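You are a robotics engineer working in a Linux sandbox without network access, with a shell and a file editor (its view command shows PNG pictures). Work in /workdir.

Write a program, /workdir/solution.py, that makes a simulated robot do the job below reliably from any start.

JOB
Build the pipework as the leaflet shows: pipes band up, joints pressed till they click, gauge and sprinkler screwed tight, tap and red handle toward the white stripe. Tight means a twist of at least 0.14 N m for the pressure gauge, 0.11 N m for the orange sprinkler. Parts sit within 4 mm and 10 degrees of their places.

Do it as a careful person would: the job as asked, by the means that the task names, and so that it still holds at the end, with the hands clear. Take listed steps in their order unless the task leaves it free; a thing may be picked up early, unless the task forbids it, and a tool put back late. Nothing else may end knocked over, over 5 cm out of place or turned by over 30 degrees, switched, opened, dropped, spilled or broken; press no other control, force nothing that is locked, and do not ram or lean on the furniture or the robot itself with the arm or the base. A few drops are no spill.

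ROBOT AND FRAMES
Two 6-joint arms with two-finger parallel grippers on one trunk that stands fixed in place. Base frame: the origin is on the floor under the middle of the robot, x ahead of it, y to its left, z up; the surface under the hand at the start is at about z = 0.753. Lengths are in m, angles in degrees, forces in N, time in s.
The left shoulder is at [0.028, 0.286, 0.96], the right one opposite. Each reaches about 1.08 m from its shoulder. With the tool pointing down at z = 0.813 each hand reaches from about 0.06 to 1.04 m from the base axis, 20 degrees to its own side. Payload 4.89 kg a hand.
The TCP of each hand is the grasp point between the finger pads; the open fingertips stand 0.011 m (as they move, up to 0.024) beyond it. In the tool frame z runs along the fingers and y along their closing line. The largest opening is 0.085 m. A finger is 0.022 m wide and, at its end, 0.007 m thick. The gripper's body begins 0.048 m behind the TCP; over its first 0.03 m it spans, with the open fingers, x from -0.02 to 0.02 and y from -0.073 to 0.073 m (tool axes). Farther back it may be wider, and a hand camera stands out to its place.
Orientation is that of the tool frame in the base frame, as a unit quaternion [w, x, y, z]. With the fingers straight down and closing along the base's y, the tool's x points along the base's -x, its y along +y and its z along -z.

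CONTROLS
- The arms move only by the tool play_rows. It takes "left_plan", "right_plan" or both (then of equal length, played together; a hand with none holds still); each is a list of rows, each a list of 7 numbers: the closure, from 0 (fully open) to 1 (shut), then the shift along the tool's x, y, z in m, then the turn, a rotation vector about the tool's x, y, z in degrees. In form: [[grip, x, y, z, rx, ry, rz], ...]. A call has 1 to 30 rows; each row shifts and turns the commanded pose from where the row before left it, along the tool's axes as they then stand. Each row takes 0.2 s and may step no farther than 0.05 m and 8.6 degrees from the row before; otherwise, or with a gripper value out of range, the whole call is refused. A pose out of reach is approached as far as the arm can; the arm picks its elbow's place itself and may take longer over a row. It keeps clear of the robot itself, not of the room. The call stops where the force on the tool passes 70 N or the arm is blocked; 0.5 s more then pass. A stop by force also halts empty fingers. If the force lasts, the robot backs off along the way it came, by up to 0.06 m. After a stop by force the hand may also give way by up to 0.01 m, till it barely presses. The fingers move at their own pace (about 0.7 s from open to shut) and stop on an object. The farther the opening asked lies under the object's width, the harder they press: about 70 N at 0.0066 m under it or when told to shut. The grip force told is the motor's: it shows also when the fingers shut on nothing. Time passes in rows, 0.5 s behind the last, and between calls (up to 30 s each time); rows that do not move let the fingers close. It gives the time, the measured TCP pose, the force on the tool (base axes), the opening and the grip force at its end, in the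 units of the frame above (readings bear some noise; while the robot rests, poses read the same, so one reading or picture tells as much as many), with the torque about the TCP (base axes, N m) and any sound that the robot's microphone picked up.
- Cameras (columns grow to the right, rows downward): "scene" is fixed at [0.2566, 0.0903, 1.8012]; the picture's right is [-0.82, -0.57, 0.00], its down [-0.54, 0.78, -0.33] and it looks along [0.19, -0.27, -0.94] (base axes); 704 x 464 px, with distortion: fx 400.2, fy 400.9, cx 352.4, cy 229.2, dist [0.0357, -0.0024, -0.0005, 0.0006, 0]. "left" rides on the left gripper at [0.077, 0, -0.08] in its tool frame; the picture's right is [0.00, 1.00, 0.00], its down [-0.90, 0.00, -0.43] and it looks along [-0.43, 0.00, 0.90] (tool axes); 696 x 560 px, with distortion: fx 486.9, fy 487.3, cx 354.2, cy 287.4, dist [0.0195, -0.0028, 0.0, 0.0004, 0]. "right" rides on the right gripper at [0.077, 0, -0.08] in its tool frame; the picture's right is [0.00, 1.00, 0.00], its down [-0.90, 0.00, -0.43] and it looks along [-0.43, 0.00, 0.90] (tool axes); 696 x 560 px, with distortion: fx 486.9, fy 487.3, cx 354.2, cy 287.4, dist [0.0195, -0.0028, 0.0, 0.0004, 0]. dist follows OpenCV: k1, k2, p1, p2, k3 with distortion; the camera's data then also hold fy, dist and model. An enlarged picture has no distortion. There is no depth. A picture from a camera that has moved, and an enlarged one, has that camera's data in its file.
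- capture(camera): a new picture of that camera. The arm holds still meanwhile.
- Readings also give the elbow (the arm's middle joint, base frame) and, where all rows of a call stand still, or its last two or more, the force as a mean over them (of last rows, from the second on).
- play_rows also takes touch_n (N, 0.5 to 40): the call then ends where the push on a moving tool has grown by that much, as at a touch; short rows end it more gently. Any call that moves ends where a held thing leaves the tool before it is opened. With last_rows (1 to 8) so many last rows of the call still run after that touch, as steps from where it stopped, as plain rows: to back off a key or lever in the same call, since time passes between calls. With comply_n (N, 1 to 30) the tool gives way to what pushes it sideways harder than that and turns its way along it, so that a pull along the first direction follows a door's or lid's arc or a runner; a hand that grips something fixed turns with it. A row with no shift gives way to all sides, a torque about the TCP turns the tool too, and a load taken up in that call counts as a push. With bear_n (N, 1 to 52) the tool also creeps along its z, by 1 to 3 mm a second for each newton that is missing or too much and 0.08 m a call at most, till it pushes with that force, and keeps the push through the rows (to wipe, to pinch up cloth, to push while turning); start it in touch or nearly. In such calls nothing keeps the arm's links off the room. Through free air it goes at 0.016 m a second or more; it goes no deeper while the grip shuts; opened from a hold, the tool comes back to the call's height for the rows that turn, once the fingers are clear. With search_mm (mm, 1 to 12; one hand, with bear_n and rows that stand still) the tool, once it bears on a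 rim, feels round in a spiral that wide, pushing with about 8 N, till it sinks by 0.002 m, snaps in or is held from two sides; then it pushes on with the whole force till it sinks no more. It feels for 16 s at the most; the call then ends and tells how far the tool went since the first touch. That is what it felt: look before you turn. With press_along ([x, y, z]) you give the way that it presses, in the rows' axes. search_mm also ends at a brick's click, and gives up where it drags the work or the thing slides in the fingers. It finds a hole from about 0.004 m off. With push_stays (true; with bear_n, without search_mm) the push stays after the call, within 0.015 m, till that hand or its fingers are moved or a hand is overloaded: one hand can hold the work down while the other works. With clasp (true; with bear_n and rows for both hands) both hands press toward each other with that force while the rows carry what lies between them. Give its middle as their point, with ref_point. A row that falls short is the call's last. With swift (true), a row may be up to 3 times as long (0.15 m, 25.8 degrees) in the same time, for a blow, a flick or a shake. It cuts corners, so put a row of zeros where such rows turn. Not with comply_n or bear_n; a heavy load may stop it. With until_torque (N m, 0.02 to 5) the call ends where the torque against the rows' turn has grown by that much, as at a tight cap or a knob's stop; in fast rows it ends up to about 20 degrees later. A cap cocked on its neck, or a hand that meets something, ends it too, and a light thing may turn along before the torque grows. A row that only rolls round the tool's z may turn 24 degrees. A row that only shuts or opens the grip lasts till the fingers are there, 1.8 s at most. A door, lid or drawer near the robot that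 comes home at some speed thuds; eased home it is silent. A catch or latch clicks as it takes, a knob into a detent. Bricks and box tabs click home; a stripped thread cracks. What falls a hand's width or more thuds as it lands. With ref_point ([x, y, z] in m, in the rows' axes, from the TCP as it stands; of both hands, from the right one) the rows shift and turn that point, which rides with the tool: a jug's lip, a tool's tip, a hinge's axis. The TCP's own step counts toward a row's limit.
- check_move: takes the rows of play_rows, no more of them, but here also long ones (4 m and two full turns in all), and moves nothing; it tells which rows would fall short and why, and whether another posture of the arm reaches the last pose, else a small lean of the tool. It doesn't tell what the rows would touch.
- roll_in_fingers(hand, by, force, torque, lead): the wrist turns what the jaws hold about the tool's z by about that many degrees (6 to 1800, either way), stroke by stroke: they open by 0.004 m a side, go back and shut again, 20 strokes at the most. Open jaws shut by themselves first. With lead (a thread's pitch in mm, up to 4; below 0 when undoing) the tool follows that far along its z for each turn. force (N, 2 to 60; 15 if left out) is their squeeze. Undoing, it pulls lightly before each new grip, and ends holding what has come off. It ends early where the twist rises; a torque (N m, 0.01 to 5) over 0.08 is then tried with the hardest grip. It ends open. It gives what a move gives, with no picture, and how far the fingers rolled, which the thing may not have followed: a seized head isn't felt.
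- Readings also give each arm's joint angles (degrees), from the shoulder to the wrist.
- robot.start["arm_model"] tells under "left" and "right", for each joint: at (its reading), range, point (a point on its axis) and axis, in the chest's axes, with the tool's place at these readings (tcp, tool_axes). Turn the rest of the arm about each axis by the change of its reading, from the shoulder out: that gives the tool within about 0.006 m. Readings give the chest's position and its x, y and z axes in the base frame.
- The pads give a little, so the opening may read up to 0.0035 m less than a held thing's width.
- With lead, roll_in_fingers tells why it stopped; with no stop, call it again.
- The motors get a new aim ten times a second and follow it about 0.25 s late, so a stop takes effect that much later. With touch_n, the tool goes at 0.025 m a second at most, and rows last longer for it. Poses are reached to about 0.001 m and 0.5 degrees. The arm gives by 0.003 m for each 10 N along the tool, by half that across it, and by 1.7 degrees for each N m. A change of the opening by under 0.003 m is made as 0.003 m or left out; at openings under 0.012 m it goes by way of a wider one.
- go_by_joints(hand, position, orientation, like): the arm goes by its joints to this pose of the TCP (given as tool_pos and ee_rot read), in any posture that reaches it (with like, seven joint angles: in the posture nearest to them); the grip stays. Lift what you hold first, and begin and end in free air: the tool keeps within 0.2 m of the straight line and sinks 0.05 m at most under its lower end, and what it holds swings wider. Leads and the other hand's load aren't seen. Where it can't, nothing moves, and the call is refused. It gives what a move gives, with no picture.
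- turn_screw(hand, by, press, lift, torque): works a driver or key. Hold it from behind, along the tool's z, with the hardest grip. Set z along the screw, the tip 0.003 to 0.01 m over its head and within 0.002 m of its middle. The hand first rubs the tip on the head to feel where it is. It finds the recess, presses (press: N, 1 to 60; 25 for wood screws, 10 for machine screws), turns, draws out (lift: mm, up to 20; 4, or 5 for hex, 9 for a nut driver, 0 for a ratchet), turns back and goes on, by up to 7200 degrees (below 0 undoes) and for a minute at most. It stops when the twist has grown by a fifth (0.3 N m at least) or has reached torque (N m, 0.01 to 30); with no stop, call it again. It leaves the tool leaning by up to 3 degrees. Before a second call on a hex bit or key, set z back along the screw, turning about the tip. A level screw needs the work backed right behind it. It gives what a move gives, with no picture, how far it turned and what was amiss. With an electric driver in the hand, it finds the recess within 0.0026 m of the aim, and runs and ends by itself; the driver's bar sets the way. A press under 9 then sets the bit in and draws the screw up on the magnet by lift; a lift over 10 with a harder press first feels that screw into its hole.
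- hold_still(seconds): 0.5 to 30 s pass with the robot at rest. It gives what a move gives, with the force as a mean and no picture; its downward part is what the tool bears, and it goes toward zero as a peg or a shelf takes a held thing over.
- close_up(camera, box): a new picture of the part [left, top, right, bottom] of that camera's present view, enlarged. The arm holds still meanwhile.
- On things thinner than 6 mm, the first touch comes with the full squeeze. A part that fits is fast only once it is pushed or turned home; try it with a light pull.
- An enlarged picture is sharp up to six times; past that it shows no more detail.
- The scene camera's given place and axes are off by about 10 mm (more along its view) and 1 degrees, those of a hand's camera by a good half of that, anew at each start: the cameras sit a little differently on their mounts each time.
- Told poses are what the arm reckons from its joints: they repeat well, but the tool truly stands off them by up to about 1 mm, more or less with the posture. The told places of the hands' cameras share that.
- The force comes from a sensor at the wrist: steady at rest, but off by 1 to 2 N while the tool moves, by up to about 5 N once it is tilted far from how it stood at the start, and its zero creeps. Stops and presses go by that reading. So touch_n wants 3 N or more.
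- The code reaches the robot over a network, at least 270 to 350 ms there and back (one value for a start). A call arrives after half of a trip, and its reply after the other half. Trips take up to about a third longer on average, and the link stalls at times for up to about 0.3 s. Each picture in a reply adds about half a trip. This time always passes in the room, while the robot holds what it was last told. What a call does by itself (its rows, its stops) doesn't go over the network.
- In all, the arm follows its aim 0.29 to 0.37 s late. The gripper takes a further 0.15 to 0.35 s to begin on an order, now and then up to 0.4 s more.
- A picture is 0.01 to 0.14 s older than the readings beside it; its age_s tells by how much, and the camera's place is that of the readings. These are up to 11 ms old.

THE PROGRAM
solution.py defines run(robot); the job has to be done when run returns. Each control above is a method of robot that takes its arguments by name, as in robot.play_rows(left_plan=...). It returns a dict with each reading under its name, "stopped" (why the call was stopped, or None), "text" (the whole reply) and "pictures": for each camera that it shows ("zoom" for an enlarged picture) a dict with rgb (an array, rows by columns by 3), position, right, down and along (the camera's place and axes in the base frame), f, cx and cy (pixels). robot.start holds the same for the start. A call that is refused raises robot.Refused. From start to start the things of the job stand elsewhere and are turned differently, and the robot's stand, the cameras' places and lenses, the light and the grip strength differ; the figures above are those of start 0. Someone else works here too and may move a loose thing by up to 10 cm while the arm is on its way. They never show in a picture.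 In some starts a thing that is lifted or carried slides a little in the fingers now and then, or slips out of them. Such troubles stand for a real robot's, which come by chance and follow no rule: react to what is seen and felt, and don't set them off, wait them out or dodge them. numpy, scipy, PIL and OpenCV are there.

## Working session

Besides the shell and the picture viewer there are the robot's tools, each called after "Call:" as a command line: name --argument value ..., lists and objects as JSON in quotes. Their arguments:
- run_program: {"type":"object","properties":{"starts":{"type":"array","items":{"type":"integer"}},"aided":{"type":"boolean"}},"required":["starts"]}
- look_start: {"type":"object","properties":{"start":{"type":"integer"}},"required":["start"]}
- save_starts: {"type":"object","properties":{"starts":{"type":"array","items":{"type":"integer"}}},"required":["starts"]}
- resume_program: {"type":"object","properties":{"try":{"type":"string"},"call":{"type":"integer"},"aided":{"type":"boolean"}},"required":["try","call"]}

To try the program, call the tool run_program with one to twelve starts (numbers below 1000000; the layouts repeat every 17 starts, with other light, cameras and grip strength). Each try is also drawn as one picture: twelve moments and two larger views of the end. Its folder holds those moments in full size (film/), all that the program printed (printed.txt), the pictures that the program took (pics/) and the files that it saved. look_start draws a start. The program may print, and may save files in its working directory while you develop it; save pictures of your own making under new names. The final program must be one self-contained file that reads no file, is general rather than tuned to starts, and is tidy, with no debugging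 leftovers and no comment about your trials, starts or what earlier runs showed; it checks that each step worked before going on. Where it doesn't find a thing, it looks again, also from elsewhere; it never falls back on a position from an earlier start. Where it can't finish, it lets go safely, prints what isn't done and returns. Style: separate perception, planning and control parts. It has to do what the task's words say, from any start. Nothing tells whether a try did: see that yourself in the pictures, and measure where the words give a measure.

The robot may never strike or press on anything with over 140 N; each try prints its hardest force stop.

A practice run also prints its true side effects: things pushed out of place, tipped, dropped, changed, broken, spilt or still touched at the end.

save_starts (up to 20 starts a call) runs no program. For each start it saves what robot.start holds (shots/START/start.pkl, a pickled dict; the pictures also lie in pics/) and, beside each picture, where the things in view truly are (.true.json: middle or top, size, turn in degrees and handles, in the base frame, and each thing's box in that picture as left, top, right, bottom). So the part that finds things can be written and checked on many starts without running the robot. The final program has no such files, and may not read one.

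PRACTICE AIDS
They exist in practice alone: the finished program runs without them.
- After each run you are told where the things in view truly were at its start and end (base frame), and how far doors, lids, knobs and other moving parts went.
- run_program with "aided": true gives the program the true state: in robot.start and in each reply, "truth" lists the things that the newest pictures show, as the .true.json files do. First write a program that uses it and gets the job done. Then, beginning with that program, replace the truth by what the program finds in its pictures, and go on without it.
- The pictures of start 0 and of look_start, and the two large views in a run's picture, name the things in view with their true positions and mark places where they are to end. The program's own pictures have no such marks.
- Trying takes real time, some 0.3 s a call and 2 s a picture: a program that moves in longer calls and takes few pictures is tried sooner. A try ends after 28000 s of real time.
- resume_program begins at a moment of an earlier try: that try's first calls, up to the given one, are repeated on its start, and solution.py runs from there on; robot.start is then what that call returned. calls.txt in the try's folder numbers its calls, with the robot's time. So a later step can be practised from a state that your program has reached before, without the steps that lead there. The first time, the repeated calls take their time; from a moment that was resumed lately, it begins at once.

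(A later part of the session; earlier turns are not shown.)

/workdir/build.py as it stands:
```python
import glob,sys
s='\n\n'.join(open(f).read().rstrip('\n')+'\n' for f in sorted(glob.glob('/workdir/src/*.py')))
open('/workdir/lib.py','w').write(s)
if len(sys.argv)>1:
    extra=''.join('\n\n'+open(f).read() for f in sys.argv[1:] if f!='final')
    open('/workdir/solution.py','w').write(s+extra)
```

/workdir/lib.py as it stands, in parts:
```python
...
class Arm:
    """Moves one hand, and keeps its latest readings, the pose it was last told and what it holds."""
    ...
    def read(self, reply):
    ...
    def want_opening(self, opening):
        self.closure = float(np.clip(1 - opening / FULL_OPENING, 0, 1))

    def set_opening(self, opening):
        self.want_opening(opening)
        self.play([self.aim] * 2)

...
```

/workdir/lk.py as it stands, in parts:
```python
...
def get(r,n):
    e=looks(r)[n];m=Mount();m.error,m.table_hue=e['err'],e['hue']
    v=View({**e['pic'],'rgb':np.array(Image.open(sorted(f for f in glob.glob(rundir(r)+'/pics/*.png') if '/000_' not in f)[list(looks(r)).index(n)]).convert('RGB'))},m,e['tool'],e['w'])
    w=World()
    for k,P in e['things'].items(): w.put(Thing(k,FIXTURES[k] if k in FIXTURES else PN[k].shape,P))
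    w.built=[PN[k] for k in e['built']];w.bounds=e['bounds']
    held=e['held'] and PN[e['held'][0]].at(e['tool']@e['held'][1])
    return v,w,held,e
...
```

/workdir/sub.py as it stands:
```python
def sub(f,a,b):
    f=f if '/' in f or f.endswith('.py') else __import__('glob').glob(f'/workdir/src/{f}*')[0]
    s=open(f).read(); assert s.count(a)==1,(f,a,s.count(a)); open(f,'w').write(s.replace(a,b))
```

```bash
cd /workdir && W=200 ./lg 015_start11 263 279;  W=260 ./lg 015_start11 368 381;  W=260 ./lg 015_start11 391 397; W=200 ./lg 015_start11 164 178 | cut -c1-120
```

```text
263 560 . r 7 {touch_n: 5} [659.5 83.5 923.0] j6 13 w44.9 F [0 0 1] T [-0.11 0.02 0] STOP6 touch 
264 564 . r 15 {bear_n: 6} [658.6 83.1 922.6] j6 133 w44.9 F [0 -3 5] T [-0.16 0.02 0.05] 
265 566 . r 3 [658.3 83.2 922.6] j6 133 w44.9 F [1 -2 2] T [-0.11 0.02 0.04] 
266 568 . r 2 [657.8 84.1 921.2] j6 133 w59.2 F [0 0 1] T [-0.06 0.09 0.01] 
267 570 . r 5 [658.2 85.1 955.5] j6 133 w59.6 F [0 0 1] T [-0.01 0.04 -0.01] 
267 570 tighten gauge left
268 575 . r 21 [388.1 -428.5 1198.0] j6 -2 w59.2 F [0 1 1] T [-0.10 0.02 -0.01] 
269 576 . r 2 [386.0 -426.0 1200] j6 -1 w59.2 F [0 0 1] T [-0.06 0.04 0] 
270 581 . l 17 [658.0 84.0 952.8] j6 5 w55.2 F [0 0 0] T [-0.06 0.01 -0.02] 
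271 581 confirm gauge True 0.73 [657.1 83.2 901.7] t1 err[-1.9 -0.8 0.7] T0
272 583 . l 2 [657.3 83.4 947.8] j6 6 w55.2 F [0 0 0] T [-0.11 -0.02 -0.01] 
273 584 . l 2 [657.2 83.3 946.9] j6 6 w55.2 F [0 0 0] T [-0.10 -0.01 -0.02] 
274 586 . l 6 {touch_n: 6} [656.4 82.9 920.9] j6 6 w55.2 F [0 0 0] T [-0.02 -0.01 -0.01] 
275 666 . l 0 {by: 1440, force: 30, torque: 0.28, lead: 1.8} [658.5 82.8 916.0] j6 -12 w64.5 F [1 0 0] T [-0.02 0.06 -0.01] the twist at the wrist rose to the torque asked for 
276 668 . l 5 [658.4 82.8 949.3] j6 -12 w64.5 F [0 0 -1] T [-0.04 0.03 -0.02] 
277 668 confirm gauge True 0.80 [658.7 83.5 895.5] t0 err[-0.3 -0.5 -0.5] T0
277 668 build gauge misfit [1.0 0.4 0.2]
277 668 pick yellow pipe left merit 7.0 slant 0 w 21.6 open 36
278 674 . l 20 [466.3 441.2 860.5] j6 -18 w35.6 F [0 0 0] T [-0.07 0.02 0] 
279 674 confirm yellow pipe True 0.47 [464.6 440.9 794.0] t0 err[-0.4 -0.1 0] T0
368 863 . l 2 [602.0 131.0 1022.2] j6 6 w29.7 F [-1 0 0] T [-0.06 -0.06 -0.01] 
369 865 . l 6 {touch_n: 5} [602.4 130.8 1012.8] j6 6 w29.7 F [1 0 1] T [-0.05 -0.04 0] STOP6 touch 
370 869 . l 15 {bear_n: 6} [598.7 129.2 1012.2] j6 -112 w29.7 F [2 -1 6] T [-0.19 -0.01 0] 
371 871 . l 3 [598.7 129.3 1012.2] j6 -113 w29.7 F [3 -2 2] T [-0.18 -0.06 0.01] 
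372 872 . l 3 [598.9 129.0 1012.2] j6 -112 w29.7 F [1 -1 3] T [-0.15 -0.06 0] 
373 874 . l 2 [598.8 129.1 1011.9] j6 -112 w42.9 F [0 0 0] T [-0.01 0 -0.01] 
374 876 . l 6 [598.7 129.1 1057.1] j6 -112 w42.9 F [0 0 0] T [-0.02 0 -0.04] 
374 876 tighten sprinkler left
375 878 . l 6 [600.4 130.5 1058.6] j6 -114 w38.7 F [0 0 0] T [-0.06 -0.03 -0.01] 
376 878 confirm sprinkler True 0.51 [601.2 131.1 1005.1] t1 err[0.2 -0.9 1.1] T0
377 880 . l 2 [600.6 132.1 1051.5] j6 -114 w38.7 F [0 0 0] T [-0.02 -0.01 0.01] 
378 882 . l 2 [601.8 130.9 1051.5] j6 -114 w38.7 F [0 0 0] T [-0.06 0 -0.02] 
379 884 . l 8 {touch_n: 6} [601.0 130.8 1013.8] j6 -114 w38.7 F [0 0 0] T [-0.05 0.06 0.01] 
380 952 . l 0 {by: 1440, force: 30, torque: 0.22, lead: 1.8} [600.5 130.5 1010.6] j6 -154 w44.0 F [0 0 0] T [-0.04 0.02 0] 
381 954 . l 5 [600.5 130.6 1055.3] j6 -154 w44.0 F [0 0 0] T [-0.03 -0.04 -0.02] 
381 954 recover SETBACK the sprinkler is not tight yet
391 971 confirm sprinkler True 0.48 [600.5 131.0 999.5] t0 err[-0.5 -1.0 0.5] T0
392 973 . l 2 [600.1 130.8 1046.2] j6 21 w39.2 F [0 0 0] T [-0.08 -0.03 0] 
393 974 . l 2 [600.9 131.7 1046.1] j6 21 w39.2 F [0 0 0] T [-0.06 -0.01 0] 
394 977 . l 8 {touch_n: 6} [600.2 131.0 1008.5] j6 21 w39.2 F [0 0 0] T [-0.03 0.01 0.01] 
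395 991 . l 0 {by: 1440, force: 30, torque: 0.22, lead: 1.8} [600.3 130.8 1008.7] j6 0 w44.4 F [0 0 0] T [-0.03 0 0.01] the twist at the wrist rose to the torque asked for 
396 993 . l 5 [600 130.9 1053.8] j6 0 w44.4 F [0 0 0] T [-0.03 0.01 -0.02] 
397 993 confirm sprinkler True 0.45 [601.0 131.2 998.7] t0 err[0 -0.8 -0.3] T0
397 993 build sprinkler misfit [0.6 -0.6 0.2]
397 993 pick tap right merit 6.0 slant 0 w 29.1 open 43
164 355 in hand socket 0.35 mid[1.8 0.7 1.1] foot[1.4 0.7 1.5] rot[-0.2 -1.9 0.2] [656.8 -196.9 803.8] t2 err[0.8 1.1 0.
165 357 . r 3 [653.9 -186.3 806.1] j6 109 w29.9 F [-1 1 1] T [-0.15 0.14 -0.07] 
166 360 . r 9 {touch_n: 3.5} [654.2 -186.5 799.8] j6 109 w29.9 F [0 -1 1] T [-0.06 0.13 -0.07] STOP9 touch 
167 362 . r 2 [654.2 -186.5 799.8] j6 109 w49.9 F [0 -1 1] T [-0.09 0.16 -0.07] 
168 364 . r 4 [654.2 -186.3 829.8] j6 109 w49.9 F [0 0 0] T [-0.17 0.17 -0.11] 
168 364 pick socket right merit 6.0 slant 0 w 30.8 open 45
169 367 . r 13 [656.2 -198.1 836.9] j6 108 w44.9 F [-1 -1 1] T [-0.10 -0.07 -0.01] 
170 367 confirm socket False 0.20 [656.3 -197.7 783.8] t0 err[0.3 1.3 0.8] T0
170 367 recover SETBACK the socket is not where it was
171 370 . r 4 [656.2 -198.2 866.6] j6 108 w44.9 F [0 -1 0] T [-0.05 0.06 -0.03] 
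171 370 take_stock [656 -198 867]
172 372 . r 7 [666.1 -143.7 1043.3] j6 111 w44.9 F [0 -2 0] T [0.07 0.05 -0.02] 
173 374 . r 2 [666.1 -143.7 1043.1] j6 111 w84.7 F [-1 -2 0] T [0.02 0 -0.02] 
175 378 . r 15 [603.3 -178.5 1043.6] j6 30 w84.7 F [-1 -1 0] T [-0.06 0.01 -0.02] 
177 383 . r 15 [627.8 -246.9 1043.2] j6 -54 w84.7 F [0 -1 0] T [-0.08 0.13 -0.02] 
178 383 confirm fittings board True 0.63 [665.8 -196.3 779.1] t0 err[-0.2 -0.3 1.1] T0
178 383 confirm socket True 0.26 [655.8 -198.9 782.9] t1 err[-0.2 0.1 -0.1] T0
178 383 confirm reducer True 0.64 [587.9 -210 778.3] t96 err[-0.1 1.0 0.3] T97
178 383 confirm gauge True 0.65 [647.6 -128.3 785.4] t1 err[0.6 -0.3 0.4] T0
178 383 confirm sprinkler True 0.38 [511.2 -285.7 769.2] t91 err[-1.8 1.3 1.2] T93
178 383 confirm tap True 0.49 [714.2 -252.7 817.5] t1 err[0.2 -0.7 -0.5] T1
178 383 pick socket right merit 6.6 slant 0 w 30.8 open 45
```

```bash
cd /workdir && export OMP_NUM_THREADS=1 && python3 - <<'E'
from sub import sub
sub('20','''(13.7, 38), (10.5, 38, "bevel"), (10.5, 18, "bore")''','''(13.7, 38), (11.7, 38, "bevel"), (10.5, 36), (10.5, 18, "bore")''')
sub('20','''(11.5, 44), (10.2, 44, "bevel"),
                       (8, 41.8, "bore"), (8, 22), (11, 18)''','''(11.5, 44), (9.2, 44, "bevel"),
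                       (8, 42, "bore"), (8, 22), (11, 18)''')
sub('20','''(11, 62, "bore")]''','''(12.2, 62, "bevel"), (11, 60, "bore")]''')
E
python3 build.py; python3 lk.py 015_start11:170:socket:1.8 015_start11:178:socket:5 015_start2:22:valve:2 015_start2:16:header:3 015_start2:48:h:1 015_start2:303:sprinkler:2
```

```text
Traceback (most recent call last):
  File "/workdir/lk.py", line 26, in <module>
    t=h if x[0]=='h' else w[x[0].replace('_',' ')]
                          ~^^^^^^^^^^^^^^^^^^^^^^^
  File "/workdir/lib.py", line 971, in __getitem__
    return self.things[name]
           ~~~~~~~~~~~^^^^^^
KeyError: 'valve'
```

View /workdir/v/a.jpg

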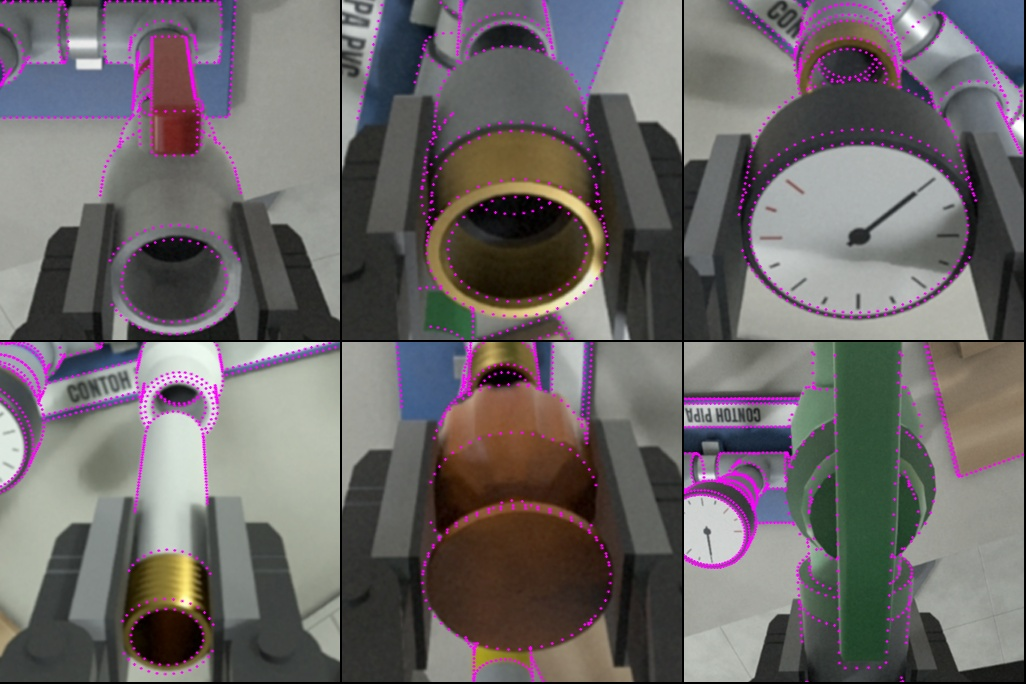

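```bash
cd /workdir && export OMP_NUM_THREADS=1 && rm v/a.jpg; python3 lk.py 015_start11:170:socket:1.8 015_start11:178:socket:5 015_start2:16:header:2.2
```

```text
(no output)
```

View /workdir/v/a.jpg

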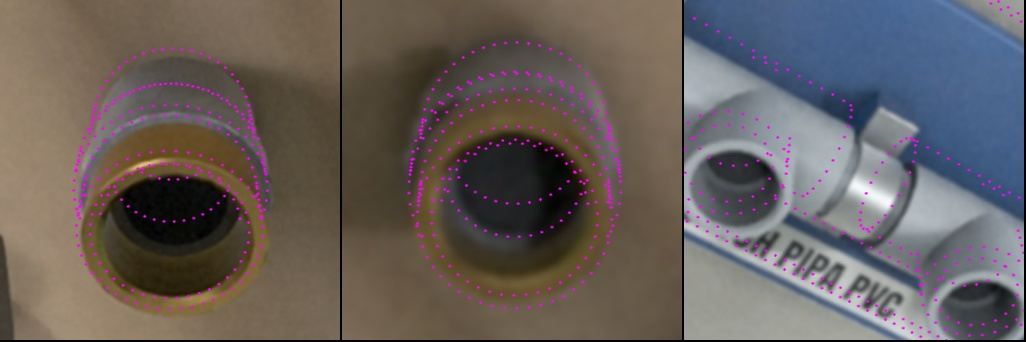

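```bash
cd /workdir && sed -n '274,276p' runs/015_start11/calls.txt; cat > exp.py <<'E'
def run(robot):
    a=Arm(robot,'left');a.want_opening(a.opening)
    def st(tag):
        r=robot.capture(camera='left');T={t['name']:t for t in r['truth']}
        print(tag,[(T[n]['yaw'],T[n]['centre'][2]) for n in ('pipe header','pressure gauge','orange sprinkler') if n in T])
    st('before')
    for k in range(2):
        r=robot.roll_in_fingers(hand='left',by=1800,force=10,torque=0.06,lead=1.8);a.read(r);print(r['t'],r['text'].split('\n')[0][:50],r['text'][-250:].split('\n')[-2:],r['stopped'],r['left_joint angles'][6]);st('rolled')
        if r['stopped']: break
    a.aim=a.pose;a.set_opening(0);out=[]
    for k in range(14):
        r=robot.play_rows(left_plan=[[1,0,0,0,0,0,2]]*2);out.append((r['left_wrist_torque'][2],r.get('heard','')))
        if abs(r['left_wrist_torque'][2])>.45: break
    print(out);st('after')
E
python3 build.py exp.py
```

```text
274 586.2 s play_rows
275 665.9 s roll_in_fingers
276 667.9 s play_rows
```

Call:
resume_program --try "015_start11" --call 274 --aided true

```text
start 11: the program ran to its end; ended at 679 s after 11 calls; force stops 0; side effects: pv gauge is still touched; picture: runs/016_start11/film.png
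truly, at the start (base frame, m): pipe header middle [0.625, 0.101, 0.785], turned 153.0 degrees; red-banded pipe middle [0.511, 0.309, 0.804], turned -71.0 degrees; white stop valve middle [0.716, -0.114, 0.797], turned -78.0 degrees; yellow-banded pipe middle [0.465, 0.441, 0.794], turned -71.0 degrees; elbow tap middle [0.714, -0.252, 0.818], turned -78.0 degrees; blue-banded pipe middle [0.605, 0.342, 0.799], turned -71.0 degrees; threaded socket middle [0.529, -0.219, 0.773], turned 118.0 degrees; pressure gauge middle [0.647, -0.128, 0.785], turned -78.0 degrees; green-banded pipe middle [0.559, 0.474, 0.819], turned -71.0 degrees; white reducer middle [0.588, -0.211, 0.778], turned -144.0 degrees; thin riser pipe middle [0.582, 0.408, 0.802], turned -71.0 degrees; orange sprinkler middle [0.513, -0.287, 0.768], turned -81.0 degrees; black-banded pipe middle [0.488, 0.375, 0.812], turned -71.0 degrees; pipe end cap middle [0.573, -0.144, 0.777], turned -78.0 degrees; pipe board middle [0.535, 0.391, 0.767], turned -71.0 degrees; fittings board middle [0.666, -0.196, 0.778], turned -78.0 degrees
truly, at the end (base frame, m): pipe header middle [0.625, 0.101, 0.785], turned 153.0 degrees; white stop valve middle [0.73, 0.058, 0.892], turned 152.0 degrees; yellow-banded pipe middle [0.465, 0.441, 0.794], turned -71.0 degrees; elbow tap middle [0.714, -0.252, 0.818], turned -78.0 degrees; blue-banded pipe middle [0.659, 0.084, 0.833], turned -102.0 degrees; threaded socket middle [0.659, 0.084, 0.87], turned 47.0 degrees; pressure gauge middle [0.659, 0.084, 0.896], turned -73.0 degrees; green-banded pipe middle [0.592, 0.118, 0.853], turned -103.0 degrees; white reducer middle [0.592, 0.118, 0.913], turned -176.0 degrees; thin riser pipe middle [0.582, 0.408,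 0.802], turned -71.0 degrees; orange sprinkler middle [0.513, -0.287, 0.768], turned -81.0 degrees; black-banded pipe middle [0.525, 0.152, 0.846], turned -109.0 degrees; pipe end cap middle [0.525, 0.152, 0.889], turned -57.0 degrees; pipework leaflet middle [0.901, 0.246, 0.886], turned -73.0 degrees; fittings board middle [0.666, -0.196, 0.778], turned -78.0 degrees; pipe board middle [0.535, 0.391, 0.767], turned -71.0 degrees
before [(153.0, 0.785), (168.0, 0.901), (-81.0, 0.768)]
667.0 t: 667.0 ['strokes: 8', 'stopped: the twist at the wrist rose to the torque asked for'] the twist at the wrist rose to the torque asked for 27.3
rolled [(153.0, 0.785), (-51.0, 0.896), (-81.0, 0.768)]
[(0.11, ''), (0.16, ''), (0.2, ''), (0.22, ''), (0.22, ''), (0.65, '')]
after [(153.0, 0.785), (-73.0, 0.896), (-81.0, 0.768)]
```

Call:
resume_program --try "015_start11" --call 379 --aided true

```text
start 11: the program ran to its end; ended at 988 s after 13 calls; force stops 0; side effects: pv sprinkler is still touched; picture: runs/017_start11/film.png
truly, at the start (base frame, m): pipe header middle [0.625, 0.101, 0.785], turned 153.0 degrees; red-banded pipe middle [0.511, 0.309, 0.804], turned -71.0 degrees; white stop valve middle [0.716, -0.114, 0.797], turned -78.0 degrees; yellow-banded pipe middle [0.465, 0.441, 0.794], turned -71.0 degrees; elbow tap middle [0.714, -0.252, 0.818], turned -78.0 degrees; blue-banded pipe middle [0.605, 0.342, 0.799], turned -71.0 degrees; threaded socket middle [0.529, -0.219, 0.773], turned 118.0 degrees; pressure gauge middle [0.647, -0.128, 0.785], turned -78.0 degrees; green-banded pipe middle [0.559, 0.474, 0.819], turned -71.0 degrees; white reducer middle [0.588, -0.211, 0.778], turned -144.0 degrees; thin riser pipe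 middle [0.582, 0.408, 0.802], turned -71.0 degrees; orange sprinkler middle [0.513, -0.287, 0.768], turned -81.0 degrees; black-banded pipe middle [0.488, 0.375, 0.812], turned -71.0 degrees; pipe end cap middle [0.573, -0.144, 0.777], turned -78.0 degrees; pipe board middle [0.535, 0.391, 0.767], turned -71.0 degrees; fittings board middle [0.666, -0.196, 0.778], turned -78.0 degrees
truly, at the end (base frame, m): pipe header middle [0.63, 0.108, 0.785], turned 141.0 degrees; red-banded pipe middle [0.717, 0.036, 0.838], turned -111.0 degrees; white stop valve middle [0.723, 0.044, 0.891], turned 139.0 degrees; yellow-banded pipe middle [0.717, 0.036, 0.935], turned -147.0 degrees; elbow tap middle [0.714, -0.252, 0.818], turned -78.0 degrees; blue-banded pipe middle [0.659, 0.084, 0.833], turned -114.0 degrees; threaded socket middle [0.659, 0.084, 0.87], turned 35.0 degrees; pressure gauge middle [0.659, 0.084, 0.896], turned -84.0 degrees; green-banded pipe middle [0.601, 0.132, 0.853], turned -116.0 degrees; white reducer middle [0.601, 0.132, 0.913], turned 171.0 degrees; thin riser pipe middle [0.601, 0.132, 0.954], turned -96.0 degrees; orange sprinkler middle [0.601, 0.132, 0.999], turned -103.0 degrees; black-banded pipe middle [0.543, 0.18, 0.846], turned -122.0 degrees; pipe end cap middle [0.543, 0.18, 0.889], turned -70.0 degrees; pipework leaflet middle [0.901, 0.246, 0.886], turned -73.0 degrees; pipe board middle [0.535, 0.391, 0.767], turned -71.0 degrees
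before [(141.0, 0.785), (-84.0, 0.896), (148.0, 1.004)]
954.3 t: 954.3 ['fingers rolled: 940.0', 'strokes: 6'] None -154.1
rolled [(141.0, 0.785), (-84.0, 0.896), (-73.0, 0.999)]
976.4 t: 976.4 ['strokes: 2', 'stopped: the twist at the wrist rose to the torque asked for'] the twist at the wrist rose to the torque asked for 19.4
rolled [(141.0, 0.785), (-84.0, 0.896), (-82.0, 0.999)]
[(0.12, ''), (0.13, ''), (0.18, ''), (0.2, ''), (0.2, ''), (0.79, '')]
after [(141.0, 0.785), (-84.0, 0.896), (-103.0, 0.999)]
```

```bash
cd /workdir && ls && wc -l src/* && cat build.py sub.py
```

```text
base.py
build.py
cal.pkl
cal6r.pkl
col.pkl
data.py
dev.py
exp.py
gt.pkl
lg
lib.py
lk.py
meas.py
mont.py
pics
q1.py
r1.py
r2.py
r3.py
r4.py
r5.py
r6.py
r7.py
r8.py
refine.py
runs
shots
solution.py
src
start0
sub.py
t1.py
t2.py
t3.py
t4.py
t5.py
tools_show.py
v
  293 src/10_geometry.py
  132 src/20_parts.py
  117 src/25_body.py
  193 src/30_vision.py
  207 src/35_search.py
  163 src/40_world.py
  359 src/50_planning.py
  180 src/60_arm.py
   98 src/65_scout.py
  272 src/70_job.py
 2014 total
import glob,sys
s='\n\n'.join(open(f).read().rstrip('\n')+'\n' for f in sorted(glob.glob('/workdir/src/*.py')))
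open('/workdir/lib.py','w').write(s)
if len(sys.argv)>1:
    extra=''.join('\n\n'+open(f).read() for f in sys.argv[1:] if f!='final')
    open('/workdir/solution.py','w').write(s+extra)
def sub(f,a,b):
    f=f if '/' in f or f.endswith('.py') else __import__('glob').glob(f'/workdir/src/{f}*')[0]
    s=open(f).read(); assert s.count(a)==1,(f,a,s.count(a)); open(f,'w').write(s.replace(a,b))
```

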